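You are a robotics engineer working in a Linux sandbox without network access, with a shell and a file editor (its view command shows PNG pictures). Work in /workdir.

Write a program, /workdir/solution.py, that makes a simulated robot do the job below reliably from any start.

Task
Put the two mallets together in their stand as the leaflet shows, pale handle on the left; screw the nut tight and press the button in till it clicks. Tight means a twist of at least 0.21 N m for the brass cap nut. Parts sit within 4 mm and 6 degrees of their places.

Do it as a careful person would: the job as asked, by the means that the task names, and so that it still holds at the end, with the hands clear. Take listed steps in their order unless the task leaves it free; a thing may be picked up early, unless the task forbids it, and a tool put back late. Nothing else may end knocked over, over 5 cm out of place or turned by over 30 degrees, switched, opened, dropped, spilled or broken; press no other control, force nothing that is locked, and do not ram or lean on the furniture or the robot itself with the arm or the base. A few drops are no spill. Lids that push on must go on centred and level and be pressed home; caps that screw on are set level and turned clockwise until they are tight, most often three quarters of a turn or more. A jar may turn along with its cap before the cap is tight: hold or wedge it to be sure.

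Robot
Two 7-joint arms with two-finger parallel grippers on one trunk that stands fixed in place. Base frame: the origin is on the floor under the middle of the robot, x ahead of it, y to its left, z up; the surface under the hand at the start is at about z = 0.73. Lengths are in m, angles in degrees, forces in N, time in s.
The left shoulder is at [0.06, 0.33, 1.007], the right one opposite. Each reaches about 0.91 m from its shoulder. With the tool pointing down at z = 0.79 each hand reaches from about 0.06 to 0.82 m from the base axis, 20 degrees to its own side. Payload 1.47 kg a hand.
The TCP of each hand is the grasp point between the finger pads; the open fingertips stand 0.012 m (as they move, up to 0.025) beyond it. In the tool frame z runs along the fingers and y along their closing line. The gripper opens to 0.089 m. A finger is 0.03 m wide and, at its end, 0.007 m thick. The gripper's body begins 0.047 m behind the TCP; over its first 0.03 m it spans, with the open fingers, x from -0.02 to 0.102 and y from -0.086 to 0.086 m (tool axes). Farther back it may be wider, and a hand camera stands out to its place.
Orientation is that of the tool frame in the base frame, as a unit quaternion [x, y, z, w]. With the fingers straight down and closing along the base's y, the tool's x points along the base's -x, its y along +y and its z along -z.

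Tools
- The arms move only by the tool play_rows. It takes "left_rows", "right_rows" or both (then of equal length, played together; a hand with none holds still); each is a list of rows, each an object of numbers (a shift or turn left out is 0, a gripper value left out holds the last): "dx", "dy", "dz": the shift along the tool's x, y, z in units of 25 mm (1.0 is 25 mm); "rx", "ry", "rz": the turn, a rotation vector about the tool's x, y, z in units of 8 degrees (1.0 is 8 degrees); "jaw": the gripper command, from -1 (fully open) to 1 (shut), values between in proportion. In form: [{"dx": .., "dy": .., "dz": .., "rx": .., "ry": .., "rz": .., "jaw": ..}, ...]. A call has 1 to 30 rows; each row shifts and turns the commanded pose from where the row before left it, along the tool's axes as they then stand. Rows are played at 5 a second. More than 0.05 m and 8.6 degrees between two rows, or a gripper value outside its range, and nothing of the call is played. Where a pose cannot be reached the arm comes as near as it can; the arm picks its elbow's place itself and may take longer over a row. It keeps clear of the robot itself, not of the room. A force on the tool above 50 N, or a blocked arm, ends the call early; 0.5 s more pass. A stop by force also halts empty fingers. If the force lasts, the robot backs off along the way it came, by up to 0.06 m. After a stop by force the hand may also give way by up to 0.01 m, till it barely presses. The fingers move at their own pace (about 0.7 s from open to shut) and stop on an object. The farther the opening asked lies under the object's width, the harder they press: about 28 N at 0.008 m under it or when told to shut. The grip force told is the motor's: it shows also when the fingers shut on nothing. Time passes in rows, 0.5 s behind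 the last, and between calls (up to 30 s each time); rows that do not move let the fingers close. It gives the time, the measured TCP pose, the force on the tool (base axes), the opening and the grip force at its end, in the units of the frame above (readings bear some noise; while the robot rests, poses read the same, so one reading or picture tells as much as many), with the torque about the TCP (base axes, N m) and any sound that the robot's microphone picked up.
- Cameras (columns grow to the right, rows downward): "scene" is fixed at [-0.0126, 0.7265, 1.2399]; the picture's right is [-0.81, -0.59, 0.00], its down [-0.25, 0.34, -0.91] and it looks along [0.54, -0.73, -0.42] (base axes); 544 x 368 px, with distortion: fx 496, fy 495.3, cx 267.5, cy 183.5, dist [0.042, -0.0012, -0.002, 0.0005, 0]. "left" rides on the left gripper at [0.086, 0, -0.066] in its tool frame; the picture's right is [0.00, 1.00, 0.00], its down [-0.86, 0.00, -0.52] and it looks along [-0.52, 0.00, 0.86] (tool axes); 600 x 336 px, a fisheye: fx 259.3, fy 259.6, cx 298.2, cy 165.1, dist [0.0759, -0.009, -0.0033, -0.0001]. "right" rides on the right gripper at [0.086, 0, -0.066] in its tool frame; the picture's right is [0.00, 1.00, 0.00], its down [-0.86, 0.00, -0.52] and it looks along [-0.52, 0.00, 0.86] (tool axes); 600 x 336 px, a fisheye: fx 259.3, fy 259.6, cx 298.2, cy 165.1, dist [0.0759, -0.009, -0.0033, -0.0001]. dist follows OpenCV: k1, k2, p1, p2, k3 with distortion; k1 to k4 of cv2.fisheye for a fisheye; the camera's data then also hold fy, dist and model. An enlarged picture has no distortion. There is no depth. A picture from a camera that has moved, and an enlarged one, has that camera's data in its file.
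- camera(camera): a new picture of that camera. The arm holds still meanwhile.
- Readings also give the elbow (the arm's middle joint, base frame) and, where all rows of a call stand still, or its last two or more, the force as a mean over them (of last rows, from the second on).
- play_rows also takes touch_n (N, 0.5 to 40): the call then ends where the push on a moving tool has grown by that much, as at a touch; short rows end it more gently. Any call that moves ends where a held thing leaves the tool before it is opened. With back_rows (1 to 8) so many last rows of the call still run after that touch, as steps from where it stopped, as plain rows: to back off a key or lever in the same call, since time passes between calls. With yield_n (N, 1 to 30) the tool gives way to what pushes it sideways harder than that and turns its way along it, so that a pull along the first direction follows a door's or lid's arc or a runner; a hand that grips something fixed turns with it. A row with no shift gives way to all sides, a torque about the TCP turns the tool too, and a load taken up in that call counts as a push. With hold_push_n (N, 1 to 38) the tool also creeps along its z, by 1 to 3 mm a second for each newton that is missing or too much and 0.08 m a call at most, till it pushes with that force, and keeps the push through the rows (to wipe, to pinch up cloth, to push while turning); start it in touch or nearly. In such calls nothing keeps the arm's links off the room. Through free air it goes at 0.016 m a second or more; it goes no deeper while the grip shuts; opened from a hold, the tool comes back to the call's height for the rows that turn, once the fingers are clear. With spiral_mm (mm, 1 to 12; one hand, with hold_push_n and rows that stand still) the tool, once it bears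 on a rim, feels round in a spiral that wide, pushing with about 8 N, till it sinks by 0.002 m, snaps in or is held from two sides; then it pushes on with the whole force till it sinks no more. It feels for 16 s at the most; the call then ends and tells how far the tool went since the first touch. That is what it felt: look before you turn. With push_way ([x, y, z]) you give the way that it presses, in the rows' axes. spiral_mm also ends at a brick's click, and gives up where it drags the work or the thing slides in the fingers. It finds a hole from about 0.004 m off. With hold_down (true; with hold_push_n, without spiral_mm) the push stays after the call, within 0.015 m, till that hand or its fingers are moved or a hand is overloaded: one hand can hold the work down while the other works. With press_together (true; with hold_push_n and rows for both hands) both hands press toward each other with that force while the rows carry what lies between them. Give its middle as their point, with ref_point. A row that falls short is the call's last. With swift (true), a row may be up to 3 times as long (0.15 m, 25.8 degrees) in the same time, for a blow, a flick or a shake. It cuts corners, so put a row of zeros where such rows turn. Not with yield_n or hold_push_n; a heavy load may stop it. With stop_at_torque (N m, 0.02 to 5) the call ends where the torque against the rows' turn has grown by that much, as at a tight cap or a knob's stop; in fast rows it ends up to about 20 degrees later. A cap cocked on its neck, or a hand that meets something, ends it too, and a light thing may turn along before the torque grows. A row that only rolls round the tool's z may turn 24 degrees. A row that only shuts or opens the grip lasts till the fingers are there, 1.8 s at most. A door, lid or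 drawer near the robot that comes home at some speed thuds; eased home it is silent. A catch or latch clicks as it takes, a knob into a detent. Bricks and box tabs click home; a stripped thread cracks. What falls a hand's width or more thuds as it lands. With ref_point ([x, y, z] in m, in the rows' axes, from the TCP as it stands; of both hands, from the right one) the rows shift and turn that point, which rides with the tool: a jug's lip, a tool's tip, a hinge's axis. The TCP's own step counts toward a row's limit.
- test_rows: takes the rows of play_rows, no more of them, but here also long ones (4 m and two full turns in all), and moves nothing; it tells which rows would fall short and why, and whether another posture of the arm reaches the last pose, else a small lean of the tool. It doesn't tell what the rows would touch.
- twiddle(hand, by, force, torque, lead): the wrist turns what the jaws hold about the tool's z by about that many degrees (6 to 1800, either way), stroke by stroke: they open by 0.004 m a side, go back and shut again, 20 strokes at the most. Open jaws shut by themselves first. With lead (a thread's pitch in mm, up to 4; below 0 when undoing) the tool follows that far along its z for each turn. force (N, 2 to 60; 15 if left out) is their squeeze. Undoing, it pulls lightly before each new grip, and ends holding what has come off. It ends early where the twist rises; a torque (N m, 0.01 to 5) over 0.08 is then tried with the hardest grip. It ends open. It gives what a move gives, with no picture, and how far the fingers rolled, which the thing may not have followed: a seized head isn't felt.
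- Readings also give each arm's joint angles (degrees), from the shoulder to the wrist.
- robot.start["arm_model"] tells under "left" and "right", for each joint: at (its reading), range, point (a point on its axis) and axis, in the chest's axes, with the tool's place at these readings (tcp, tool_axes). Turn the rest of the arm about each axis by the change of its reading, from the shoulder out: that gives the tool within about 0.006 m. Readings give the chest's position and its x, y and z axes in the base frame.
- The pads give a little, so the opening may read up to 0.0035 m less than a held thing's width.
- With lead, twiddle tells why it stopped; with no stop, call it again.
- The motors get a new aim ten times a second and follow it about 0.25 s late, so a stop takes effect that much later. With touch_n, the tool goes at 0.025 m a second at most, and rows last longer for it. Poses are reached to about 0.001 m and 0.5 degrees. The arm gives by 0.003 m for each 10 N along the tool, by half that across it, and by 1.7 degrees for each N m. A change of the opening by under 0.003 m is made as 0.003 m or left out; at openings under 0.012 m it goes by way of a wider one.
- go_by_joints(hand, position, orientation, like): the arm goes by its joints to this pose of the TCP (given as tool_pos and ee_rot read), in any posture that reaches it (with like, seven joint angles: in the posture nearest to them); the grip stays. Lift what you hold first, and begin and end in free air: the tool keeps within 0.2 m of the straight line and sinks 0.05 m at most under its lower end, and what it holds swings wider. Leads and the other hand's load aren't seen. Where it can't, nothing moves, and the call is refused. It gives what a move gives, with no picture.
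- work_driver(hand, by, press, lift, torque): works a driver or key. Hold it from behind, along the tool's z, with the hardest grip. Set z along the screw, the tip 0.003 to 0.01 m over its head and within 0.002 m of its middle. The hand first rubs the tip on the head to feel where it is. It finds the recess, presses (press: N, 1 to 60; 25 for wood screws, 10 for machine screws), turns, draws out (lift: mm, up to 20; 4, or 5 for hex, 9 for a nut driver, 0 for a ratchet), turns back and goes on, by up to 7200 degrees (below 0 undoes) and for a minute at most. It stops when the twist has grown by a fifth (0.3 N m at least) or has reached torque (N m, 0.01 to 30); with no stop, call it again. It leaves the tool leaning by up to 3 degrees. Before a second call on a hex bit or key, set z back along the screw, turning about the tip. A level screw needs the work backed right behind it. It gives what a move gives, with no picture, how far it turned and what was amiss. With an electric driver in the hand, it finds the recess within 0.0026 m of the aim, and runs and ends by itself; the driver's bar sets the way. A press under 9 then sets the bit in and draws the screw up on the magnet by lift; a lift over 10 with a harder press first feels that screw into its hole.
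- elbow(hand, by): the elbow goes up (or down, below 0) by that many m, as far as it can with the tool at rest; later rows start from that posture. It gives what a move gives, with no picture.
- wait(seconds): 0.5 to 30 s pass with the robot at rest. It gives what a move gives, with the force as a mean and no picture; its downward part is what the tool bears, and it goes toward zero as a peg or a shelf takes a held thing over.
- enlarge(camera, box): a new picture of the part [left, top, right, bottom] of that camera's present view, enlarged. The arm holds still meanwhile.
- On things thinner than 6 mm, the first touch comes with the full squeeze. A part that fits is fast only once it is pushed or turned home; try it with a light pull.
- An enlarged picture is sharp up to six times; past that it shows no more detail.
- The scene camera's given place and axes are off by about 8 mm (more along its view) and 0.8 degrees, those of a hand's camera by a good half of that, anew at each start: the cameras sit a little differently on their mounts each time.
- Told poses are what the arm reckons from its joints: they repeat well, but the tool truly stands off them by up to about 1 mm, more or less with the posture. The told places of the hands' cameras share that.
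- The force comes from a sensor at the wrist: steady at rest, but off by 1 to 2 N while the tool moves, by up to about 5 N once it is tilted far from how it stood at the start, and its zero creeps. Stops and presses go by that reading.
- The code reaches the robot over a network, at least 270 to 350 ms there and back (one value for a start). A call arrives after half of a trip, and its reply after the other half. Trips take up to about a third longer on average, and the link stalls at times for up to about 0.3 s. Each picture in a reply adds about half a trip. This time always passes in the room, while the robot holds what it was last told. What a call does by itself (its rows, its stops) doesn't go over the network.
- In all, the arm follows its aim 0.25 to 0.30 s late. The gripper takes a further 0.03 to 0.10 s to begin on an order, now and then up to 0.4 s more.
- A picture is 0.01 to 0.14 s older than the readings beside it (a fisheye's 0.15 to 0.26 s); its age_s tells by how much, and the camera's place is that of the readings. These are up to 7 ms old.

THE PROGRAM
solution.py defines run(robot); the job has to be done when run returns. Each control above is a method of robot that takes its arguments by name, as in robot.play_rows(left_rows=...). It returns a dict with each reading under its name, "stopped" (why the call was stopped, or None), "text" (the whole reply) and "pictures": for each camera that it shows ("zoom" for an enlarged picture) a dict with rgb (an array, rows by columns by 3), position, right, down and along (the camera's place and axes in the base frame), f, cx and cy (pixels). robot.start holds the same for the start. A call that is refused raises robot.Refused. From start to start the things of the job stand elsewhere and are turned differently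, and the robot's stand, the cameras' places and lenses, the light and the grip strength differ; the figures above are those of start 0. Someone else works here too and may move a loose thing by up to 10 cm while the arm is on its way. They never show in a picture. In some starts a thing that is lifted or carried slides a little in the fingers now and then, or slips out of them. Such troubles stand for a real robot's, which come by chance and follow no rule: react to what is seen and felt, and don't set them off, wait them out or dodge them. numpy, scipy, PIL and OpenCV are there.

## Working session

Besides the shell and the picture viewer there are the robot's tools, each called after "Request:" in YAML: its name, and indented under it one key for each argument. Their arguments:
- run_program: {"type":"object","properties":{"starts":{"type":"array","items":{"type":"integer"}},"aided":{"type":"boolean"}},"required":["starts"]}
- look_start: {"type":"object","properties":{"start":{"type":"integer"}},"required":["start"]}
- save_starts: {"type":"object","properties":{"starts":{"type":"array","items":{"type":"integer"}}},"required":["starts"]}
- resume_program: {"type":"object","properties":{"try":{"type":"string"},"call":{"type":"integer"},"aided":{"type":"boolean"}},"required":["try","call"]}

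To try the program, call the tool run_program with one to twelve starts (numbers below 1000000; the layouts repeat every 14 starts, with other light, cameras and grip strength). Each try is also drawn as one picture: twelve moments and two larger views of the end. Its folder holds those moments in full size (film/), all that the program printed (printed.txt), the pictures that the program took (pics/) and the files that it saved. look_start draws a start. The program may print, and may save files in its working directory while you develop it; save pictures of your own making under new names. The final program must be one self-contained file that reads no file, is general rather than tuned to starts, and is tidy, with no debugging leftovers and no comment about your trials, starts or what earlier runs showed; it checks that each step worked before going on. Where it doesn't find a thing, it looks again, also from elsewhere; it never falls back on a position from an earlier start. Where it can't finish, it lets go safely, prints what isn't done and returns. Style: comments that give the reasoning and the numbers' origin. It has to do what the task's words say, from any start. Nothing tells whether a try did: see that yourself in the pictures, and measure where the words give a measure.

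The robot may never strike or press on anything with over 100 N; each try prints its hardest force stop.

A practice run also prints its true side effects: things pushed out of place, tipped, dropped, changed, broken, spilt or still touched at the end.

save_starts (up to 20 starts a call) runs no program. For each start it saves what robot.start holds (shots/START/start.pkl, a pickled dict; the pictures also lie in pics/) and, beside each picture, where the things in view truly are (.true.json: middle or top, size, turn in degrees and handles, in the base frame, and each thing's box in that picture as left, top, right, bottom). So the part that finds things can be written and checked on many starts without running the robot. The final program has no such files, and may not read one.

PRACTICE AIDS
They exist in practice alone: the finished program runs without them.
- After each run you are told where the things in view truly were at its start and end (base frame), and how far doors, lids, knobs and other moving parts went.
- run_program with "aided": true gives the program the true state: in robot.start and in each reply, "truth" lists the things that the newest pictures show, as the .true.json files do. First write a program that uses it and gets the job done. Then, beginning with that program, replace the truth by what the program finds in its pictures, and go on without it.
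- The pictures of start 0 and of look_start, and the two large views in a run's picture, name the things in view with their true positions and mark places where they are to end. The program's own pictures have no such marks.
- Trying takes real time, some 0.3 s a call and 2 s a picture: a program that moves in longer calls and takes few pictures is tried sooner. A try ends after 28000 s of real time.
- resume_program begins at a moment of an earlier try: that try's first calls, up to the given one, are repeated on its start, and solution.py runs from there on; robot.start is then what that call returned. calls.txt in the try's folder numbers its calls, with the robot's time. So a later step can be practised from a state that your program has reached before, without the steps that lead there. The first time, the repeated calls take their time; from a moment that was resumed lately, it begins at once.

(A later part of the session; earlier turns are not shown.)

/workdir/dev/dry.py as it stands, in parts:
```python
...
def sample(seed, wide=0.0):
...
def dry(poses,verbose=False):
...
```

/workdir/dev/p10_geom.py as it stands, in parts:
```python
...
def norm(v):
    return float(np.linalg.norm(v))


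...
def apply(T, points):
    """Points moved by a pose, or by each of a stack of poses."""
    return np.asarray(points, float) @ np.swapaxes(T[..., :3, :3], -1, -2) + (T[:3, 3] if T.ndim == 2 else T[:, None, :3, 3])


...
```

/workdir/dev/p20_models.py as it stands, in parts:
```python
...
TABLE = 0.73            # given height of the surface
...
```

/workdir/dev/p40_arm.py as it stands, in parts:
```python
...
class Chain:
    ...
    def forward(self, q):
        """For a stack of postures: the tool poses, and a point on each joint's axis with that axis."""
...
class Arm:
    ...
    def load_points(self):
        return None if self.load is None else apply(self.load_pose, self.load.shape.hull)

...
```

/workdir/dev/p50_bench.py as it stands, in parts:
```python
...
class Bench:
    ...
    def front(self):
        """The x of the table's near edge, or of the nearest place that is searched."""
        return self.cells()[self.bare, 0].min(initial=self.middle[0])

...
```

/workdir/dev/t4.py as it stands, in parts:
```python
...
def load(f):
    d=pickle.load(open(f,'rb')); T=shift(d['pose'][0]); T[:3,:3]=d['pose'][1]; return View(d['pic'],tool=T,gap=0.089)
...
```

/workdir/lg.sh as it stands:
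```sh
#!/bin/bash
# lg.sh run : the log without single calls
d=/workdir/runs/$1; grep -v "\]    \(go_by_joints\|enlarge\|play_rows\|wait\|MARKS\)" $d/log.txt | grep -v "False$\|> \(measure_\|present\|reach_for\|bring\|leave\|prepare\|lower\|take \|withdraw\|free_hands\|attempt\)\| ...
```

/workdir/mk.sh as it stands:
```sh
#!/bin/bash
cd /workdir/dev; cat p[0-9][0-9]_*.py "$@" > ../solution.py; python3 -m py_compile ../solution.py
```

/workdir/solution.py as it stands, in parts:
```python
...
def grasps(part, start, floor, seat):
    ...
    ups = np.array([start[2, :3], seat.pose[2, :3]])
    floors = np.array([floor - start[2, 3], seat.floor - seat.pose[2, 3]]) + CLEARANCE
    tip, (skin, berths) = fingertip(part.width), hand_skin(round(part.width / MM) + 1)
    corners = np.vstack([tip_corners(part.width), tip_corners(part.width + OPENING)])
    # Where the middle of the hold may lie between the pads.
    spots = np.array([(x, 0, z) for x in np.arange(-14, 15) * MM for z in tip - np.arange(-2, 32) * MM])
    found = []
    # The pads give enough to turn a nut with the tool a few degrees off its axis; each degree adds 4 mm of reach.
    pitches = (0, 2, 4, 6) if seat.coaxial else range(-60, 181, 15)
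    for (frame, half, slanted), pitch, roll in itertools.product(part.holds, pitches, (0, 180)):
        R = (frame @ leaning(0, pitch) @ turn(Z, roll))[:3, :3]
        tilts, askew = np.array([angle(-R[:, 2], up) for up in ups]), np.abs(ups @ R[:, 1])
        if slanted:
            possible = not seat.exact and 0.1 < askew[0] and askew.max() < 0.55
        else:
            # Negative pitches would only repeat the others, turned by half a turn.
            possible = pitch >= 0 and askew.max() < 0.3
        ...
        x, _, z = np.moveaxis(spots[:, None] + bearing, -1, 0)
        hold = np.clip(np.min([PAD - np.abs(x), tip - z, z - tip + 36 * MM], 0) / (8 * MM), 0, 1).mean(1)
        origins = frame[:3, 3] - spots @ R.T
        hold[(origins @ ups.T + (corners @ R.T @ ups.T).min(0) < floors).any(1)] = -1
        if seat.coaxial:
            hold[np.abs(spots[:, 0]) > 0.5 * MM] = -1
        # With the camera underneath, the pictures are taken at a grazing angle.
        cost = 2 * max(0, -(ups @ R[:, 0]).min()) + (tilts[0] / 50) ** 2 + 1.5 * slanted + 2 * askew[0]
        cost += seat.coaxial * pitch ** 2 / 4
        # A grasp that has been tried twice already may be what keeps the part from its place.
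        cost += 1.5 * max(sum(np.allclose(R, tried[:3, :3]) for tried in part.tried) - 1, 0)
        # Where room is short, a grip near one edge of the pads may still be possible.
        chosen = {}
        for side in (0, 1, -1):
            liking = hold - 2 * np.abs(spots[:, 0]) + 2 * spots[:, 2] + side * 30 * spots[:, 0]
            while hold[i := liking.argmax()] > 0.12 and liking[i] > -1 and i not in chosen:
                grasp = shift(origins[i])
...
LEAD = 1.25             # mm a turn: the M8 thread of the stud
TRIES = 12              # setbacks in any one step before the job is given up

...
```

```bash
cd /workdir; ./lg.sh 044_start166 170 | grep -i "dark head\|SETBACK" | head -34
```

```text
[9 581s] > unmount dark head
[33 626s] dark head (([0.6723, 0.4695, 0.7589]), -95, 90, '')
[33 626s] > do dark head
[36 648s] EXAMINE dark head mark 0.73 (c0.56 e0.24) moved [ 0.2 -0.1 -5.7] 
[36 648s] EXAMINE dark head mark 0.73 (c0.56 e0.24) moved [ 0.1 -0.2 -5.4] 
[36 648s] < SETBACK reach_for the dark head is not where it was seen
[43 665s] > unmount dark head
[63 701s] dark head (([0.6725, 0.4695, 0.7553]), -113, 86, '')
[63 701s] > do dark head
[63 701s] > detour dark head seat(dark head [0.7243 0.2305 0.8713]) <class 'contextlib.nullcontext'> inf
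[63 701s] < detour (plan(6.12 left tilt 18 at [-45.3 -0. 24. ]), seat(dark head [0.5887 0.056 0.736 ]))
[66 728s] EXAMINE dark head mark 0.89 (c0.65 e0.30) moved [-0.5 1.3 0.3] 
[66 728s] EXAMINE dark head mark 1.27 (c0.65 e0.61) moved [-1.1 0.1 1.4] 
[74 744s] > put_down left seat(dark head [0.5887 0.056 0.736 ])
[79 768s] LOAD dark head mark 0.96 (c0.36 e0.64) [-0.5 -1.3 0.1 0.3 1.2 1.1] 55 
[92 797s] EXAMINE dark head mark 1.41 (c0.74 e0.67) moved [ 1.1 -1.1 0.3] 
[98 810s] LOAD dark head mark 1.05 (c0.45 e0.62) [ 0.2 0.6 0.3 -0.1 0.2 -0. ] 55 
[168 1229s] < SETBACK present the cross head slipped out of the fingers
[202 1294s] dark head (([0.724 , 0.2302, 0.9097]), 90, 0, '')
```

```bash
cd /workdir; ./mk.sh d_log.py; sed -i 's/pitches = (0, 2, 4, 6) if seat.coaxial/pitches = (6,) if seat.coaxial/; s/cost += seat.coaxial \* pitch \*\* 2 \/ 4/cost += 0/; s/^TRIES = 12 /TRIES = 3 /' solution.py; grep -n "pitches = \|^TRIES" solution.py | cut -c1-100
```

```text
1400:    pitches = (6,) if seat.coaxial else range(-60, 181, 15)
1514:TRIES = 3              # setbacks in any one step before the job is given up
```

Request:
run_program:
  starts: [156,160]

```text
start 156: the program ran to its end; ended at 840 s after 294 calls; force stops 0; side effects: none; picture: runs/045_start156/film.png
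truly, at the start (base frame, m): pale studded handle middle [0.67, 0.266, 0.758], turned -106.0 degrees; brass ferrule middle [0.599, -0.171, 0.757], turned -82.0 degrees; dark tapered head middle [0.612, 0.005, 0.767], turned -70.0 degrees; brown bored handle middle [0.671, 0.338, 0.758], turned -106.0 degrees; brass ferrule middle [0.606, -0.22, 0.757], turned -82.0 degrees; pale cross head middle [0.746, -0.287, 0.753], turned -54.0 degrees; brass cap nut middle [0.612, -0.267, 0.758], turned -82.0 degrees; dark wooden button middle [0.536, -0.437, 0.742], turned -2.0 degrees; fittings block middle [0.609, -0.242, 0.74], turned -82.0 degrees; handle cradle middle [0.642, 0.31, 0.741], turned -106.0 degrees; pale segment middle [0.525, -0.569, 0.741], turned -80.0 degrees; pale segment middle [0.597, -0.569, 0.741], turned -82.0 degrees
truly, at the end (base frame, m): pale studded handle middle [0.675, 0.08, 0.847], turned -137.0 degrees; brass ferrule middle [0.675, 0.08, 0.865], turned 4.0 degrees; dark tapered head middle [0.675, 0.079, 0.909], turned -73.0 degrees; brown bored handle middle [0.675, -0.04, 0.828], turned -119.0 degrees; brass ferrule middle [0.675, -0.04, 0.865], turned -83.0 degrees; pale cross head middle [0.675, -0.04, 0.895], turned 90.0 degrees; brass cap nut middle [0.675, 0.08, 0.955], turned -114.0 degrees; dark wooden button middle [0.675, -0.04, 0.918], turned -1.0 degrees; pale segment middle [0.525, -0.569, 0.741], turned -80.0 degrees; fittings block middle [0.609, -0.242, 0.74], turned -82.0 degrees; handle cradle middle [0.642, 0.31, 0.741], turned -106.0 degrees; pale segment middle [0.597, -0.569, 0.741], turned -82.0 degrees
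Both mallets stand assembled; the nut is tight, the button in.
calls 294 time 840.0 cpu 133

start 160: the program ran to its end; ended at 963 s after 360 calls; force stops 0; side effects: none; picture: runs/045_start160/film.png
truly, at the start (base frame, m): pale studded handle middle [0.693, 0.235, 0.758], turned -121.0 degrees; brass ferrule middle [0.619, -0.212, 0.757], turned -107.0 degrees; dark tapered head middle [0.555, -0.067, 0.767], turned 78.0 degrees; brown bored handle middle [0.713, 0.305, 0.758], turned -121.0 degrees; brass ferrule middle [0.604, -0.259, 0.757], turned -107.0 degrees; pale cross head middle [0.487, -0.318, 0.753], turned 99.0 degrees; brass cap nut middle [0.59, -0.304, 0.758], turned -107.0 degrees; dark wooden button middle [0.658, -0.102, 0.75], turned -86.0 degrees; fittings block middle [0.598, -0.28, 0.74], turned -107.0 degrees; handle cradle middle [0.677, 0.286, 0.741], turned -121.0 degrees
truly, at the end (base frame, m): pale studded handle middle [0.675, 0.08, 0.847], turned -153.0 degrees; brass ferrule middle [0.675, 0.08, 0.865], turned 177.0 degrees; dark tapered head middle [0.676, 0.08, 0.909], turned 66.0 degrees; brown bored handle middle [0.675, -0.04, 0.828], turned -120.0 degrees; brass ferrule middle [0.675, -0.041, 0.865], turned -107.0 degrees; pale cross head middle [0.676, -0.041, 0.895], turned -90.0 degrees; brass cap nut middle [0.675, 0.08, 0.955], turned -70.0 degrees; dark wooden button middle [0.675, -0.04, 0.918], turned -87.0 degrees; fittings block middle [0.598, -0.28, 0.74], turned -107.0 degrees; pale segment middle [0.525, -0.569, 0.741], turned -80.0 degrees; pale segment middle [0.597, -0.569, 0.741], turned -82.0 degrees
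Setback: the fingers shut to 0 mm on the cap nut.
Both mallets stand assembled; the nut is tight, the button in.
calls 360 time 963.1 cpu 168
```

```bash
cd /workdir; ./mk.sh; ./lg.sh 045_start160 190 | grep -i "cap nut\|SETBACK" | head -20; grep -B12 "SETBACK take" runs/045_start160/log.txt | cut -c1-170 | head -16; grep -h twiddle runs/045_start1*/log.txt | cut -c1-250 | sed "s/'force.*1.25)}//"
```

```text
[39 77s] cap nut (([ 0.5905, -0.3049, 0.7586]), 0, 0, '')
[182 414s] > do cap nut
[182 414s] > detour cap nut seat(cap nut [0.6742 0.0795 0.9542]) <class 'contextlib.nullcontext'> inf
[182 414s] < detour (plan(1.87 right tilt 0 at [-0. 0. 27.6]), seat(cap nut [0.5423 0. 0.736 ]))
[188 430s] EXAMINE cap nut mark 1.53 (c0.86 e0.67) moved [-0.1 -0.2 0.1] 
[196 444s] > put_down right seat(cap nut [0.5423 0. 0.736 ])
[199 449s] LOAD cap nut mark 1.48 (c0.72 e0.76) [-0.4 0.5 -0.4 -0.1 -1.1 0. ] 28 
[208 465s] > screw_nut cap nut plan(2.58 left tilt 6 at [-0.6 -0. 29.6])
[214 476s] EXAMINE cap nut mark 1.62 (c0.85 e0.77) moved [-0.2 0.6 -0.1] 
[223 493s] < SETBACK take the fingers shut to 0 mm on the cap nut
[229 502s] > unmount cap nut
[246 534s] cap nut (([0.6021, 0.0179, 0.7385]), 0, 0, '')
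[246 534s] > do cap nut
[246 534s] > screw_nut cap nut plan(2.61 left tilt 6 at [-0.6 -0. 29.6])
[250 563s] EXAMINE cap nut mark 1.59 (c0.81 e0.79) moved [-0.7 0.2 -0.3] 
[259 578s] LOAD cap nut mark 1.43 (c0.68 e0.75) [ 0.2 0.4 -0.2 -0.1 -1. -0. ] 1 
[272 601s] LOAD cap nut mark 1.29 (c0.56 e0.74) [-0.6 -0.4 0.7 -0.1 -0.1 -0. ] 1 
[214 476s cpu100]    enlarge left {'box': [247, 113, 347, 213]}
[214 476s cpu100]    EXAMINE cap nut mark 1.62 (c0.85 e0.77) moved [-0.2  0.6 -0.1] 
[215 479s cpu100]    play_rows left {'left_rows': 1, 'touch_n': 12} [0.5411 0.0034 0.8197]  F [-0.4, 0.1, 0.3] M [-0.01, -0.05, 0.0] gap 0.0441 0.1   
[216 482s cpu100]    play_rows left {'left_rows': 4, 'touch_n': 5} [0.5415 0.0021 0.7596]  F [0.1, 0.1, 0.9] M [-0.01, 0.03, 0.0] gap 0.0441 0.0   
[217 483s cpu100]    play_rows left {'left_rows': 1, 'touch_n': 12} [0.5406 0.0026 0.7599]  F [-0.3, 0.1, 0.5] M [-0.01, -0.03, 0.01] gap 0.0441 0.0   
[218 484s cpu100]    play_rows left {'left_rows': 1, 'touch_n': 12} [0.5406 0.0026 0.7587]  F [-0.1, -0.4, 0.5] M [0.07, -0.01, 0.01] gap 0.0441 0.1   
[219 485s cpu100]    play_rows left {'left_rows': 1, 'touch_n': 12} [0.5412 0.0036 0.7599]  F [-0.2, -0.2, 0.8] M [0.04, -0.01, 0.01] gap 0.0441 0.0   
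[220 486s cpu100]    play_rows left {'left_rows': 1, 'touch_n': 12} [0.5401 0.0026 0.7595]  F [-0.4, 0.1, 0.9] M [0.0, -0.05, 0.0] gap 0.0441 0.0   
[220 486s cpu100] < reach_for [0.5408 0.0028 0.8194]
[221 488s cpu100]    play_rows left {'left_rows': 1} [0.5402 0.0026 0.7596]  F [-0.5, -0.1, 0.9] M [0.03, -0.06, 0.01] gap 0.0 22.2   
[222 489s cpu100]    play_rows left {'left_rows': 1} [0.5402 0.0026 0.7596]  F [-0.3, -0.1, 0.8] M [0.02, -0.04, 0.0] gap 0.0435 0.1   
[223 493s cpu100]    play_rows left {'left_rows': 3, 'touch_n': 12} [0.5405 0.0025 0.8189]  F [-0.4, 0.4, 0.4] M [-0.05, -0.06, 0.0] gap 0.0435 0.1   
[223 493s cpu100] < SETBACK take the fingers shut to 0 mm on the cap nut
[206 496s cpu94]    twiddle left {'by': 360,  [0.6749 0.0797 0.9834]  F [0.2, 0.5, 0.3] M [-0.07, 0.04, 0.0] gap 0.0444 0.0   360.0
[208 559s cpu94]    twiddle left {'by': 900,  [0.6744 0.0796 0.9747]  F [0.0, 0.3, -0.3] M [-0.04, 0.0, -0.01] gap 0.0444 0.1   860.0
[210 622s cpu94]    twiddle left {'by': 900,  [0.674  0.0808 0.9748]  F [0.2, 0.3, 0.0] M [-0.02, 0.02, 0.0] gap 0.0456 0.0   900.0
[212 644s cpu94]    twiddle left {'by': 900,  [0.6761 0.0792 0.9759]  F [-0.3, 0.2, 0.1] M [-0.02, -0.05, -0.01] gap 0.0444 0.1 the twist at the wrist rose to the torque asked for  10.0
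[278 631s cpu131]    twiddle left {'by': 360,  [0.6712 0.0805 0.9833]  F [-0.2, -0.4, 0.7] M [0.06, -0.01, 0.01] gap 0.0444 0.1   360.0
[280 692s cpu131]    twiddle left {'by': 900,  [0.6696 0.0813 0.9748]  F [-0.3, -0.9, 0.8] M [0.14, -0.03, 0.03] gap 0.0441 0.1   733.0
[282 756s cpu131]    twiddle left {'by': 900,  [0.6706 0.0823 0.9793]  F [-0.4, -0.3, 0.6] M [0.05, -0.04, 0.0] gap 0.0444 0.0   900.0
[284 784s cpu131]    twiddle left {'by': 900,  [0.6705 0.0803 0.9778]  F [0.1, -0.5, 0.9] M [0.09, 0.03, 0.02] gap 0.0447 0.0 the twist at the wrist rose to the torque asked for  193.0
```

```bash
cd /workdir; rm -rf /tmp/dev_bak8; mkdir /tmp/dev_bak8; cp dev/p*.py /tmp/dev_bak8; ./mk.sh d_log.py; du -sh runs
```

```text
2.8G	runs
```

Request:
run_program:
  starts: [170,171,172,173,174,175,176,177,178,179,180,181]

```text
start 170: the program ran to its end; ended at 912 s after 344 calls; force stops 0; side effects: none; picture: runs/046_start170/film.png
truly, at the start (base frame, m): pale studded handle middle [0.67, 0.266, 0.758], turned -106.0 degrees; brass ferrule middle [0.599, -0.171, 0.757], turned -82.0 degrees; dark tapered head middle [0.612, 0.005, 0.767], turned -70.0 degrees; brown bored handle middle [0.671, 0.338, 0.758], turned -106.0 degrees; brass ferrule middle [0.606, -0.22, 0.757], turned -82.0 degrees; pale cross head middle [0.746, -0.287, 0.753], turned -54.0 degrees; brass cap nut middle [0.612, -0.267, 0.758], turned -82.0 degrees; dark wooden button middle [0.536, -0.437, 0.742], turned -2.0 degrees; fittings block middle [0.609, -0.242, 0.74], turned -82.0 degrees; handle cradle middle [0.642, 0.31, 0.741], turned -106.0 degrees
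truly, at the end (base frame, m): pale studded handle middle [0.675, 0.08, 0.847], turned -136.0 degrees; brass ferrule middle [0.675, -0.04, 0.865], turned -82.0 degrees; dark tapered head middle [0.675, 0.079, 0.909], turned -131.0 degrees; brown bored handle middle [0.675, -0.04, 0.828], turned -120.0 degrees; brass ferrule middle [0.675, 0.08, 0.865], turned -36.0 degrees; pale cross head middle [0.675, -0.04, 0.895], turned 91.0 degrees; brass cap nut middle [0.675, 0.08, 0.955], turned -104.0 degrees; dark wooden button middle [0.675, -0.04, 0.918], turned -2.0 degrees; pale segment middle [0.525, -0.569, 0.741], turned -80.0 degrees; fittings block middle [0.609, -0.242, 0.74], turned -82.0 degrees; handle cradle middle [0.642, 0.31, 0.741], turned -106.0 degrees; pale segment middle [0.597, -0.569, 0.741], turned -82.0 degrees
Setback: the fingers shut to 0 mm on the cap nut.
Both mallets stand assembled; the nut is tight, the button in.
calls 344 time 911.4 cpu 168

start 171: the program ran to its end; ended at 897 s after 340 calls; force stops 0; side effects: none; picture: runs/046_start171/film.png
truly, at the start (base frame, m): pale studded handle middle [0.535, 0.274, 0.758], turned -119.0 degrees; brass ferrule middle [0.529, -0.132, 0.757], turned -89.0 degrees; dark tapered head middle [0.439, -0.287, 0.767], turned -33.0 degrees; brown bored handle middle [0.553, 0.345, 0.758], turned -119.0 degrees; brass ferrule middle [0.529, -0.182, 0.757], turned -89.0 degrees; pale cross head middle [0.641, -0.188, 0.753], turned 153.0 degrees; brass cap nut middle [0.529, -0.229, 0.758], turned -89.0 degrees; dark wooden button middle [0.495, -0.385, 0.742], turned 5.0 degrees; handle cradle middle [0.518, 0.324, 0.741], turned -119.0 degrees; fittings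 block middle [0.529, -0.204, 0.74], turned -89.0 degrees; mallet leaflet middle [0.849, 0.001, 0.863], turned -87.0 degrees
truly, at the end (base frame, m): pale studded handle middle [0.625, 0.129, 0.847], turned -44.0 degrees; brass ferrule middle [0.625, 0.129, 0.865], turned -146.0 degrees; dark tapered head middle [0.625, 0.129, 0.909], turned -64.0 degrees; brown bored handle middle [0.625, 0.01, 0.828], turned -32.0 degrees; brass ferrule middle [0.625, 0.011, 0.865], turned -104.0 degrees; pale cross head middle [0.625, 0.01, 0.895], turned -90.0 degrees; brass cap nut middle [0.625, 0.129, 0.955], turned -110.0 degrees; dark wooden button middle [0.625, 0.01, 0.918], turned 3.0 degrees; handle cradle middle [0.518, 0.324, 0.741], turned -119.0 degrees; pale segment middle [0.475, -0.519, 0.741], turned -80.0 degrees; fittings block middle [0.529, -0.204, 0.74], turned -89.0 degrees; pale segment middle [0.547, -0.519, 0.741], turned -82.0 degrees; pale segment middle [0.475, -0.597, 0.741], turned -106.0 degrees; red segment middle [0.547, -0.597, 0.741], turned -115.0 degrees
Setback: the brown handle slipped out of the fingers.
Both mallets stand assembled; the nut is tight, the button in.
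calls 340 time 897.1 cpu 156

start 172: the program ran to its end; ended at 815 s after 294 calls; force stops 0; side effects: none; picture: runs/046_start172/film.png
truly, at the start (base frame, m): pale studded handle middle [0.532, 0.348, 0.758], turned -91.0 degrees; brass ferrule middle [0.621, -0.121, 0.757], turned -114.0 degrees; dark tapered head middle [0.713, -0.173, 0.767], turned -48.0 degrees; brown bored handle middle [0.514, 0.418, 0.758], turned -91.0 degrees; brass ferrule middle [0.6, -0.167, 0.757], turned -114.0 degrees; pale cross head middle [0.459, -0.022, 0.753], turned 65.0 degrees; brass cap nut middle [0.581, -0.21, 0.758], turned -114.0 degrees; dark wooden button middle [0.546, 0.012, 0.742], turned 24.0 degrees; fittings block middle [0.591, -0.187, 0.74], turned -114.0 degrees; handle cradle middle [0.493, 0.383, 0.741], turned -91.0 degrees; pale segment middle [0.475, -0.469, 0.741], turned -80.0 degrees; pale segment middle [0.547, -0.469, 0.741], turned -82.0 degrees; mallet leaflet middle [0.835, 0.214, 0.863], turned -85.0 degrees
truly, at the end (base frame, m): pale studded handle middle [0.625, 0.179, 0.847], turned -25.0 degrees; brass ferrule middle [0.625, 0.06, 0.865], turned -112.0 degrees; dark tapered head middle [0.625, 0.18, 0.909], turned -71.0 degrees; brown bored handle middle [0.625, 0.06, 0.828], turned -44.0 degrees; brass ferrule middle [0.625, 0.179, 0.865], turned 176.0 degrees; pale cross head middle [0.625, 0.06, 0.895], turned 90.0 degrees; brass cap nut middle [0.625, 0.179, 0.955], turned -134.0 degrees; dark wooden button middle [0.625, 0.06, 0.918], turned 24.0 degrees; handle cradle middle [0.493, 0.383, 0.741], turned -91.0 degrees; pale segment middle [0.475, -0.469, 0.741], turned -80.0 degrees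; pale segment middle [0.547, -0.469, 0.741], turned -82.0 degrees; pale segment middle [0.475, -0.547, 0.741], turned -106.0 degrees; red segment middle [0.547, -0.547, 0.741], turned -115.0 degrees; fittings block middle [0.591, -0.187, 0.74], turned -114.0 degrees; dark segment middle [0.475, -0.625, 0.741], turned -91.0 degrees
Both mallets stand assembled; the nut is tight, the button in.
calls 294 time 815.2 cpu 130

start 173: the program ran to its end; ended at 882 s after 324 calls; force stops 0; side effects: none; picture: runs/046_start173/film.png
truly, at the start (base frame, m): pale studded handle middle [0.598, 0.279, 0.758], turned -116.0 degrees; brass ferrule middle [0.665, -0.222, 0.757], turned -100.0 degrees; dark tapered head middle [0.739, 0.036, 0.767], turned -174.0 degrees; brown bored handle middle [0.612, 0.35, 0.758], turned -116.0 degrees; brass ferrule middle [0.656, -0.271, 0.757], turned -100.0 degrees; pale cross head middle [0.538, -0.093, 0.753], turned -37.0 degrees; brass cap nut middle [0.648, -0.317, 0.758], turned -100.0 degrees; dark wooden button middle [0.499, -0.413, 0.742], turned 35.0 degrees; handle cradle middle [0.578, 0.328, 0.741], turned -116.0 degrees; fittings block middle [0.653, -0.292, 0.74], turned -100.0 degrees
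truly, at the end (base frame, m): pale studded handle middle [0.675, 0.08, 0.847], turned -93.0 degrees; brass ferrule middle [0.675, 0.08, 0.865], turned 172.0 degrees; dark tapered head middle [0.675, 0.08, 0.909], turned 154.0 degrees; brown bored handle middle [0.675, -0.04, 0.828], turned -120.0 degrees; brass ferrule middle [0.675, -0.04, 0.865], turned -101.0 degrees; pale cross head middle [0.675, -0.04, 0.895], turned 91.0 degrees; brass cap nut middle [0.675, 0.08, 0.955], turned -116.0 degrees; dark wooden button middle [0.675, -0.04, 0.918], turned 35.0 degrees; handle cradle middle [0.578, 0.328, 0.741], turned -116.0 degrees; pale segment middle [0.525, -0.569, 0.741], turned -80.0 degrees; fittings block middle [0.653, -0.293, 0.74], turned -100.0 degrees; pale segment middle [0.597, -0.569, 0.741], turned -82.0 degrees
Both mallets stand assembled; the nut is tight, the button in.
calls 324 time 881.5 cpu 143

start 174: the program ran to its end; ended at 883 s after 336 calls; force stops 0; side effects: none; picture: runs/046_start174/film.png
truly, at the start (base frame, m): pale studded handle middle [0.693, 0.235, 0.758], turned -121.0 degrees; brass ferrule middle [0.619, -0.212, 0.757], turned -107.0 degrees; dark tapered head middle [0.555, -0.067, 0.767], turned 78.0 degrees; brown bored handle middle [0.713, 0.305, 0.758], turned -121.0 degrees; brass ferrule middle [0.604, -0.259, 0.757], turned -107.0 degrees; pale cross head middle [0.487, -0.318, 0.753], turned 99.0 degrees; brass cap nut middle [0.59, -0.304, 0.758], turned -107.0 degrees; dark wooden button middle [0.658, -0.102, 0.75], turned -86.0 degrees; fittings block middle [0.598, -0.28, 0.74], turned -107.0 degrees
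truly, at the end (base frame, m): pale studded handle middle [0.675, 0.079, 0.847], turned -133.0 degrees; brass ferrule middle [0.675, -0.04, 0.865], turned -107.0 degrees; dark tapered head middle [0.675, 0.079, 0.909], turned 66.0 degrees; brown bored handle middle [0.675, -0.04, 0.828], turned -120.0 degrees; brass ferrule middle [0.675, 0.079, 0.865], turned -176.0 degrees; pale cross head middle [0.675, -0.04, 0.895], turned -91.0 degrees; brass cap nut middle [0.675, 0.079, 0.955], turned -105.0 degrees; dark wooden button middle [0.675, -0.04, 0.918], turned -87.0 degrees; fittings block middle [0.598, -0.28, 0.74], turned -107.0 degrees; pale segment middle [0.525, -0.569, 0.741], turned -80.0 degrees; pale segment middle [0.597, -0.569, 0.741], turned -82.0 degrees
Both mallets stand assembled; the nut is tight, the button in.
calls 336 time 882.4 cpu 147

start 175: the program ran to its end; ended at 877 s after 315 calls; force stops 0; side effects: none; picture: runs/046_start175/film.png
truly, at the start (base frame, m): pale studded handle middle [0.558, 0.259, 0.758], turned -90.0 degrees; brass ferrule middle [0.457, -0.059, 0.757], turned -72.0 degrees; dark tapered head middle [0.606, -0.137, 0.767], turned 38.0 degrees; brown bored handle middle [0.539, 0.329, 0.758], turned -90.0 degrees; brass ferrule middle [0.473, -0.107, 0.757], turned -72.0 degrees; pale cross head middle [0.744, -0.256, 0.753], turned 79.0 degrees; brass cap nut middle [0.487, -0.151, 0.758], turned -72.0 degrees; dark wooden button middle [0.573, -0.014, 0.742], turned -10.0 degrees; fittings block middle [0.479, -0.128, 0.74], turned -72.0 degrees; handle cradle middle [0.519, 0.294, 0.741], turned -90.0 degrees; pale segment middle [0.475, -0.519, 0.741], turned -80.0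 degrees; pale segment middle [0.547, -0.519, 0.741], turned -82.0 degrees
truly, at the end (base frame, m): pale studded handle middle [0.625, 0.129, 0.847], turned -152.0 degrees; brass ferrule middle [0.625, 0.129, 0.865], turned 161.0 degrees; dark tapered head middle [0.625, 0.129, 0.909], turned -88.0 degrees; brown bored handle middle [0.625, 0.01, 0.828], turned -45.0 degrees; brass ferrule middle [0.625, 0.01, 0.865], turned -71.0 degrees; pale cross head middle [0.625, 0.01, 0.895], turned 90.0 degrees; brass cap nut middle [0.625, 0.129, 0.955], turned 151.0 degrees; dark wooden button middle [0.625, 0.01, 0.918], turned -9.0 degrees; handle cradle middle [0.519, 0.294, 0.741], turned -90.0 degrees; pale segment middle [0.475, -0.519, 0.741], turned -80.0 degrees; pale segment middle [0.547, -0.519, 0.741], turned -82.0 degrees; pale segment middle [0.475, -0.597, 0.741], turned -106.0 degrees; fittings block middle [0.479, -0.128, 0.74], turned -72.0 degrees; red segment middle [0.547, -0.597, 0.741], turned -115.0 degrees
Both mallets stand assembled; the nut is tight, the button in.
calls 314 time 877.3 cpu 136

start 176: the program ran to its end; ended at 1097 s after 409 calls; force stops 0; side effects: none; picture: runs/046_start176/film.png
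truly, at the start (base frame, m): pale studded handle middle [0.602, 0.343, 0.758], turned -60.0 degrees; brass ferrule middle [0.559, -0.004, 0.757], turned -85.0 degrees; dark tapered head middle [0.774, 0.1, 0.767], turned 27.0 degrees; brown bored handle middle [0.551, 0.395, 0.758], turned -60.0 degrees; brass ferrule middle [0.563, -0.054, 0.757], turned -85.0 degrees; pale cross head middle [0.577, -0.251, 0.753], turned 9.0 degrees; brass cap nut middle [0.568, -0.1, 0.758], turned -85.0 degrees; dark wooden button middle [0.479, -0.088, 0.742], turned -103.0 degrees; fittings block middle [0.565, -0.076, 0.74], turned -85.0 degrees; handle cradle middle [0.551, 0.354, 0.741], turned -60.0 degrees
truly, at the end (base frame, m): pale studded handle middle [0.675, 0.23, 0.847], turned -42.0 degrees; brass ferrule middle [0.675, 0.23, 0.865], turned 50.0 degrees; dark tapered head middle [0.674, 0.23, 0.909], turned 160.0 degrees; brown bored handle middle [0.675, 0.11, 0.828], turned -45.0 degrees; brass ferrule middle [0.675, 0.11, 0.865], turned -134.0 degrees; pale cross head middle [0.675, 0.11, 0.895], turned 91.0 degrees; brass cap nut middle [0.675, 0.23, 0.955], turned 36.0 degrees; dark wooden button middle [0.675, 0.11, 0.918], turned -103.0 degrees; pale segment middle [0.525, -0.419, 0.741], turned -80.0 degrees; handle cradle middle [0.551, 0.354, 0.741], turned -60.0 degrees; pale segment middle [0.525, -0.497, 0.741], turned -106.0 degrees; pale segment middle [0.597, -0.419, 0.741], turned -82.0 degrees; dark segment middle [0.525, -0.575, 0.741], turned -91.0 degrees; red segment middle [0.597, -0.497, 0.741], turned -115.0 degrees
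Setback: the first ferrule slipped out of the fingers.
Setback: the first ferrule slipped out of the fingers.
Setback: the dark head slipped out of the fingers.
Both mallets stand assembled; the nut is tight, the button in.
calls 409 time 1097.2 cpu 206

start 177: the program ran to its end; ended at 829 s after 297 calls; force stops 0; side effects: none; picture: runs/046_start177/film.png
truly, at the start (base frame, m): pale studded handle middle [0.555, 0.187, 0.758], turned -86.0 degrees; brass ferrule middle [0.459, -0.202, 0.757], turned -94.0 degrees; dark tapered head middle [0.502, 0.033, 0.767], turned 136.0 degrees; brown bored handle middle [0.531, 0.255, 0.758], turned -86.0 degrees; brass ferrule middle [0.456, -0.252, 0.757], turned -94.0 degrees; pale cross head middle [0.762, -0.355, 0.753], turned -97.0 degrees; brass cap nut middle [0.453, -0.299, 0.758], turned -94.0 degrees; dark wooden button middle [0.562, -0.168, 0.742], turned 70.0 degrees; fittings block middle [0.454, -0.274, 0.74], turned -94.0 degrees; handle cradle middle [0.513, 0.219, 0.741], turned -86.0 degrees
truly, at the end (base frame, m): pale studded handle middle [0.625, 0.08, 0.847], turned 160.0 degrees; brass ferrule middle [0.626, 0.079, 0.865], turned 178.0 degrees; dark tapered head middle [0.626, 0.079, 0.909], turned 32.0 degrees; brown bored handle middle [0.625, -0.04, 0.828], turned -106.0 degrees; brass ferrule middle [0.625, -0.04, 0.865], turned -110.0 degrees; pale cross head middle [0.625, -0.04, 0.895], turned -91.0 degrees; brass cap nut middle [0.625, 0.08, 0.955], turned -124.0 degrees; dark wooden button middle [0.625, -0.04, 0.918], turned 69.0 degrees; fittings block middle [0.454, -0.274, 0.74], turned -94.0 degrees; handle cradle middle [0.513, 0.219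, 0.741], turned -86.0 degrees; pale segment middle [0.475, -0.569, 0.741], turned -80.0 degrees; pale segment middle [0.547, -0.569, 0.741], turned -82.0 degrees; pale segment middle [0.475, -0.647, 0.741], turned -106.0 degrees
Both mallets stand assembled; the nut is tight, the button in.
calls 296 time 829.3 cpu 138

start 178: the program ran to its end; ended at 844 s after 285 calls; force stops 0; side effects: none; picture: runs/046_start178/film.png
truly, at the start (base frame, m): pale studded handle middle [0.469, 0.27, 0.758], turned -89.0 degrees; brass ferrule middle [0.423, 0.032, 0.757], turned -78.0 degrees; dark tapered head middle [0.52, -0.217, 0.767], turned 178.0 degrees; brown bored handle middle [0.449, 0.34, 0.758], turned -89.0 degrees; brass ferrule middle [0.434, -0.017, 0.757], turned -78.0 degrees; pale cross head middle [0.673, -0.293, 0.753], turned 108.0 degrees; brass cap nut middle [0.444, -0.063, 0.758], turned -78.0 degrees; dark wooden button middle [0.56, -0.058, 0.742], turned 131.0 degrees; fittings block middle [0.439, -0.038, 0.74], turned -78.0 degrees; handle cradle middle [0.429, 0.305, 0.741], turned -89.0 degrees; mallet leaflet middle [0.728, 0.035, 0.863], turned -93.0 degrees; pale segment middle [0.425, -0.469, 0.741], turned -80.0 degrees; pale segment middle [0.497, -0.469, 0.741], turned -82.0 degrees
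truly, at the end (base frame, m): pale studded handle middle [0.575, 0.179, 0.847], turned -21.0 degrees; brass ferrule middle [0.575, 0.179, 0.865], turned 124.0 degrees; dark tapered head middle [0.575, 0.179, 0.909], turned 76.0 degrees; brown bored handle middle [0.575, 0.06, 0.828], turned -31.0 degrees; brass ferrule middle [0.575, 0.06, 0.865], turned -79.0 degrees; pale cross head middle [0.575, 0.06, 0.895], turned -91.0 degrees; brass cap nut middle [0.575, 0.179, 0.955], turned -96.0 degrees; dark wooden button middle [0.575, 0.06, 0.918], turned 130.0 degrees; handle cradle middle [0.429, 0.305, 0.741], turned -89.0 degrees; pale segment middle [0.425, -0.469, 0.741], turned -80.0 degrees; pale segment middle [0.497, -0.469, 0.741], turned -82.0 degrees; pale segment middle [0.425, -0.547, 0.741], turned -106.0 degrees; red segment middle [0.497, -0.547, 0.741], turned -115.0 degrees; dark segment middle [0.425, -0.625, 0.741], turned -91.0 degrees; pale segment middle [0.497, -0.625, 0.741], turned -108.0 degrees
Both mallets stand assembled; the nut is tight, the button in.
calls 285 time 844.2 cpu 137

start 179: the program ran to its end; ended at 858 s after 309 calls; force stops 0; side effects: none; picture: runs/046_start179/film.png
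truly, at the start (base frame, m): pale studded handle middle [0.593, 0.417, 0.758], turned -117.0 degrees; brass ferrule middle [0.568, -0.058, 0.757], turned -107.0 degrees; dark tapered head middle [0.679, -0.174, 0.767], turned 178.0 degrees; brown bored handle middle [0.607, 0.488, 0.758], turned -117.0 degrees; brass ferrule middle [0.553, -0.105, 0.757], turned -107.0 degrees; pale cross head middle [0.807, -0.155, 0.753], turned -86.0 degrees; brass cap nut middle [0.539, -0.15, 0.758], turned -107.0 degrees; dark wooden button middle [0.65, -0.081, 0.742], turned -59.0 degrees; fittings block middle [0.547, -0.126, 0.74], turned -107.0 degrees; handle cradle middle [0.574, 0.466, 0.741], turned -117.0 degrees; pale segment middle [0.525, -0.419, 0.741], turned -80.0 degrees; pale segment middle [0.597, -0.419, 0.741], turned -82.0 degrees
truly, at the end (base frame, m): pale studded handle middle [0.675, 0.23, 0.847], turned 164.0 degrees; brass ferrule middle [0.675, 0.11, 0.865], turned -107.0 degrees; dark tapered head middle [0.675, 0.23, 0.909], turned 163.0 degrees; brown bored handle middle [0.675, 0.11, 0.828], turned -46.0 degrees; brass ferrule middle [0.675, 0.23, 0.865], turned 177.0 degrees; pale cross head middle [0.675, 0.11, 0.895], turned 90.0 degrees; brass cap nut middle [0.675, 0.23, 0.955], turned -133.0 degrees; dark wooden button middle [0.675, 0.11, 0.918], turned -60.0 degrees; pale segment middle [0.525, -0.419, 0.741], turned -80.0 degrees; pale segment middle [0.525, -0.497, 0.741], turned -106.0 degrees; pale segment middle [0.597, -0.419, 0.741], turned -82.0 degrees; handle cradle middle [0.574, 0.466, 0.741], turned -117.0 degrees; dark segment middle [0.525, -0.575, 0.741], turned -91.0 degrees; red segment middle [0.597, -0.497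, 0.741], turned -115.0 degrees; fittings block middle [0.547, -0.126, 0.74], turned -107.0 degrees
Both mallets stand assembled; the nut is tight, the button in.
calls 308 time 857.6 cpu 153

start 180: the program ran to its end; ended at 752 s after 288 calls; force stops 0; side effects: mallet ferrule on the floor; picture: runs/046_start180/film.png
truly, at the start (base frame, m): pale studded handle middle [0.711, 0.357, 0.758], turned -83.0 degrees; brass ferrule middle [0.584, -0.061, 0.757], turned -96.0 degrees; dark tapered head middle [0.54, 0.102, 0.767], turned -89.0 degrees; brown bored handle middle [0.684, 0.424, 0.758], turned -83.0 degrees; brass ferrule middle [0.579, -0.111, 0.757], turned -96.0 degrees; pale cross head middle [0.837, -0.152, 0.753], turned -37.0 degrees; brass cap nut middle [0.575, -0.158, 0.758], turned -96.0 degrees; dark wooden button middle [0.81, -0.017, 0.742], turned -1.0 degrees; fittings block middle [0.577, -0.133, 0.74], turned -96.0 degrees
truly, at the end (base frame, m): pale studded handle middle [0.725, 0.23, 0.847], turned -120.0 degrees; brass ferrule middle [0.725, 0.23, 0.865], turned -51.0 degrees; dark tapered head middle [0.54, 0.102, 0.767], turned -89.0 degrees; brown bored handle middle [0.725, 0.111, 0.828], turned -105.0 degrees; brass ferrule middle [-1.056, -1.355, 0.016], turned 68.0 degrees; pale cross head middle [0.837, -0.152, 0.753], turned -37.0 degrees; brass cap nut middle [0.575, -0.158, 0.758], turned -96.0 degrees; dark wooden button middle [0.81, -0.017, 0.742], turned -1.0 degrees; pale segment middle [0.575, -0.419, 0.741], turned -80.0 degrees; pale segment middle [0.575, -0.497, 0.741], turned -106.0 degrees; pale segment middle [0.647, -0.419, 0.741], turned -82.0 degrees; dark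 segment middle [0.575, -0.575, 0.741], turned -91.0 degrees; handle cradle middle [0.668, 0.387, 0.741], turned -83.0 degrees; fittings block middle [0.577, -0.133, 0.74], turned -96.0 degrees; red segment middle [0.647, -0.497, 0.741], turned -115.0 degrees
Setback: the second ferrule slipped out of the fingers.
Setback: the second ferrule was not found.
Setback: the second ferrule was not found.
Setback: the second ferrule was not found.
Setback: the second ferrule was not found.
Not done: second ferrule, dark head, cap nut, cross head, button.
calls 288 time 752.0 cpu 268

start 181: the program ran to its end; ended at 946 s after 339 calls; force stops 0; side effects: none; picture: runs/046_start181/film.png
truly, at the start (base frame, m): pale studded handle middle [0.579, 0.322, 0.758], turned -79.0 degrees; brass ferrule middle [0.483, -0.138, 0.757], turned -73.0 degrees; dark tapered head middle [0.459, 0.158, 0.767], turned 172.0 degrees; brown bored handle middle [0.547, 0.387, 0.758], turned -79.0 degrees; brass ferrule middle [0.497, -0.186, 0.757], turned -73.0 degrees; pale cross head middle [0.642, -0.172, 0.753], turned -20.0 degrees; brass cap nut middle [0.51, -0.231, 0.758], turned -73.0 degrees; dark wooden button middle [0.493, -0.035, 0.742], turned 112.0 degrees; handle cradle middle [0.534, 0.349, 0.741], turned -79.0 degrees; fittings block middle [0.503, -0.207, 0.74], turned -73.0 degrees; mallet leaflet middle [0.822, 0.118, 0.863], turned -89.0 degrees; pale segment middle [0.425, -0.469, 0.741], turned -80.0 degrees; pale segment middle [0.497, -0.469, 0.741], turned -82.0 degrees
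truly, at the end (base frame, m): pale studded handle middle [0.575, 0.18, 0.847], turned -27.0 degrees; brass ferrule middle [0.576, 0.18, 0.865], turned 171.0 degrees; dark tapered head middle [0.576, 0.18, 0.909], turned 55.0 degrees; brown bored handle middle [0.575, 0.06, 0.828], turned -29.0 degrees; brass ferrule middle [0.575, 0.06, 0.865], turned -74.0 degrees; pale cross head middle [0.575, 0.06, 0.895], turned 91.0 degrees; brass cap nut middle [0.575, 0.18, 0.955], turned -103.0 degrees; dark wooden button middle [0.575, 0.06, 0.918], turned 151.0 degrees; pale segment middle [0.425, -0.469, 0.741], turned -80.0 degrees; pale segment middle [0.497, -0.469, 0.741], turned -82.0 degrees; handle cradle middle [0.534, 0.349, 0.741], turned -79.0 degrees; pale segment middle [0.425, -0.547, 0.741], turned -106.0 degrees; fittings block middle [0.503, -0.207, 0.74], turned -73.0 degrees; red segment middle [0.497, -0.547, 0.741], turned -115.0 degrees; dark segment middle [0.425, -0.625, 0.741], turned -91.0 degrees; pale segment middle [0.497, -0.625, 0.741], turned -108.0 degrees
Setback: the fingers shut to 0 mm on the button.
Both mallets stand assembled; the nut is tight, the button in.
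calls 338 time 945.6 cpu 178
```

```bash
cd /workdir; grep -B9 -m1 "EVENT" runs/046_start180/log.txt | cut -c1-190; grep -m2 "EVENT" runs/046_start180/log.txt | cut -c1-150; echo; for d in runs/035* runs/04[1-6]*; do awk -v d=$(basename $d) '/> take /{t=$5" "$6; n=0; l=""} /go_by_joints|play_rows/{n++} /LOAD/{l=$0; sub(/.*\) \[/,"[",l)} /EVENT.*held thing left/{p=$0; sub(/.*EVENT /,"",p); sub(/\] .*/,"]",p); print d, t, "moves", n, p, l}' $d/log.txt; done | cut -c1-170
```

```text
[121 280s cpu69]    play_rows left {'left_rows': 1, 'touch_n': 12} [ 0.5793 -0.1117  0.8402]  F [-0.1, -0.1, 0.4] M [0.03, -0.01, 0.0] gap 0.046 0.1   
[122 284s cpu69]    play_rows left {'left_rows': 4, 'touch_n': 5} [ 0.58   -0.1117  0.7802]  F [0.2, -0.2, 0.6] M [0.04, 0.03, -0.01] gap 0.046 0.0   
[123 285s cpu69]    play_rows left {'left_rows': 1, 'touch_n': 12} [ 0.5799 -0.1116  0.7801]  F [-0.3, -0.1, 0.3] M [0.01, -0.04, 0.01] gap 0.046 0.1   
[123 285s cpu69] < reach_for [ 0.5797 -0.1115  0.8398]
[124 286s cpu69]    play_rows left {'left_rows': 1} [ 0.5801 -0.1115  0.7802]  F [-0.3, -0.3, 0.4] M [0.02, -0.06, 0.01] gap 0.0317 24.1   
[125 290s cpu69]    play_rows left {'left_rows': 3, 'touch_n': 12} [ 0.5794 -0.1112  0.8394]  F [0.2, -0.1, -0.3] M [0.01, 0.03, -0.01] gap 0.0317 23.5   
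[125 290s cpu69] > bring left second ferrule
[125 290s cpu69] > present left seat(second ferrule [0.7242 0.1099 0.8574])
[126 292s cpu70]    go_by_joints left {} [ 0.5937 -0.1206  0.935 ] (array([ 34.,  35.,   4.,  80.,  12.,  49., -60.]),) F [0.4, -0.6, -0.1] M [0.08, 0.07, -0.02] gap 0.0317 23.6   
[127 294s cpu70]    EVENT go_by_joints left [0.677  0.0677 0.9528] thud, thud stopped (left hand): the held thing left the tool; the commanded pose 
[127 294s cpu70]    EVENT go_by_joints left [0.677  0.0677 0.9528] thud, thud stopped (left hand): the held thing left the tool; the commanded pose 
[128 296s cpu70]    EVENT wait right [ 0.36   -0.3606  1.0597] thud 

035_start145 take cap moves 10 go_by_joints right [ 0.6181 -0.1491  0.8473] 
035_start145 take cap moves 15 go_by_joints left [0.6374 0.0996 0.9953] 
035_start146 take button moves 10 play_rows right [ 0.659  -0.1098  0.8289] 
035_start146 take first moves 10 play_rows right [ 0.604  -0.2664  0.8414] 
035_start146 take button moves 20 go_by_joints left [ 0.5954 -0.0368  0.9436] 
035_start146 take button moves 16 go_by_joints right [ 0.5567 -0.0092  0.8633] 
035_start147 take cap moves 7 play_rows left [ 0.4872 -0.1508  0.8382] 
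041_start149 take brown moves 11 play_rows left [0.5894 0.2594 0.8159] 
041_start149 take cross moves 11 play_rows right [ 0.7987 -0.3279  0.8308] 
041_start151 take first moves 17 play_rows right [0.6653 0.2195 1.0048] [ 0.4  0.6 -0.7  0.1 -0.1  0.1] 1 
041_start155 take cross moves 16 play_rows right [ 0.6988 -0.0582  0.8123] 
041_start157 take second moves 10 play_rows right [ 0.5297 -0.1826  0.8296] 
041_start157 take second moves 11 play_rows right [ 0.5295 -0.1825  0.8041] 
042_start162 take first moves 13 play_rows right [ 0.5673 -0.0607  0.8205] 
042_start164 take second moves 14 go_by_joints left [0.4843 0.0706 0.8832] 
042_start166 take first moves 13 go_by_joints left [0.591  0.034  0.8456] 
043_start166 take dark moves 12 go_by_joints left [0.68   0.2537 1.0197] 
044_start166 take cross moves 16 go_by_joints right [ 0.7639 -0.2039  0.8395] 
046_start171 take brown moves 9 play_rows left [0.6033 0.3165 0.8357] 
046_start176 take first moves 12 go_by_joints right [0.6887 0.0267 0.9733] 
046_start176 take first moves 12 go_by_joints right [ 0.8273 -0.0969  0.9311] 
046_start176 take dark moves 12 play_rows left [0.7745 0.0998 0.8409] 
046_start180 take second moves 9 go_by_joints left [0.677  0.0677 0.9528] 
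```

```bash
cd /workdir/dev; cat > t52.py <<'E'
# how far loads travel high over the table: t52.py seeds
from dry import *
STAT={}
_sw=Arm.swing
def sw(self,posture,pose):
    if self.load:
        P=self.chain.forward(np.linspace(self.q,posture,41))[0]; L=self.load_points()
        low=apply(P,L)[...,2].min(1)-TABLE; ds=np.linalg.norm(np.diff(P[:,:3,3],axis=0),axis=1); h=(low[1:]+low[:-1])/2
        s=STAT.setdefault(self.load.name,[0,0,0,1,1]); s[0]+=ds.sum(); s[1]+=ds[h>0.13].sum(); s[2]+=1; s[3]=min(s[3],low.min()); s[4]=min(s[4],(P[:,0,3]-self.bench.front())[h.argmax()])
    return _sw(self,posture,pose)
Arm.swing=sw
N=0
for seed in map(int,sys.argv[1:]):
    ok,notes,n,t,job=dry(sample(seed)); N+=1; print(seed,ok,n,f'{t:.0f}s',[x for x in notes if x.startswith(('Set','Trace'))],flush=True)
for k,s in STAT.items(): print(f'{k:15s} path {s[0]/N:.2f} high {s[1]/N:.2f} legs {s[2]/N:.1f} lowest {s[3]:.3f}')
E
(OMP_NUM_THREADS=1 timeout 560 python3 t52.py 4 6 8 11 > /tmp/o1.txt 2>&1 &); OMP_NUM_THREADS=1 timeout 560 python3 t52.py 10 14 24 25 > /tmp/o2.txt 2>&1; sleep 20; cat /tmp/o1.txt /tmp/o2.txt
```

```text
4 True 177 47s []
6 True 171 52s []
8 True 191 59s []
11 True 166 56s []
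pale handle     path 0.34 high 0.01 legs 3.2 lowest 0.047
brown handle    path 0.76 high 0.50 legs 3.8 lowest 0.062
first ferrule   path 0.35 high 0.26 legs 2.5 lowest 0.080
second ferrule  path 0.27 high 0.16 legs 1.8 lowest 0.080
dark head       path 0.37 high 0.30 legs 1.8 lowest 0.071
cap nut         path 0.44 high 0.29 legs 3.2 lowest 0.018
cross head      path 0.27 high 0.11 legs 1.2 lowest 0.059
button          path 0.36 high 0.25 legs 2.0 lowest 0.060
10 True 203 74s []
14 True 175 55s []
24 True 172 53s []
25 True 186 55s []
cross head      path 0.43 high 0.15 legs 2.5 lowest 0.018
pale handle     path 0.40 high 0.04 legs 3.8 lowest 0.050
brown handle    path 0.78 high 0.53 legs 4.2 lowest 0.062
first ferrule   path 0.38 high 0.29 legs 2.2 lowest 0.071
second ferrule  path 0.30 high 0.22 legs 1.8 lowest 0.080
dark head       path 0.34 high 0.26 legs 1.8 lowest 0.071
cap nut         path 0.48 high 0.35 legs 3.2 lowest 0.018
button          path 0.35 high 0.23 legs 2.2 lowest 0.060
```

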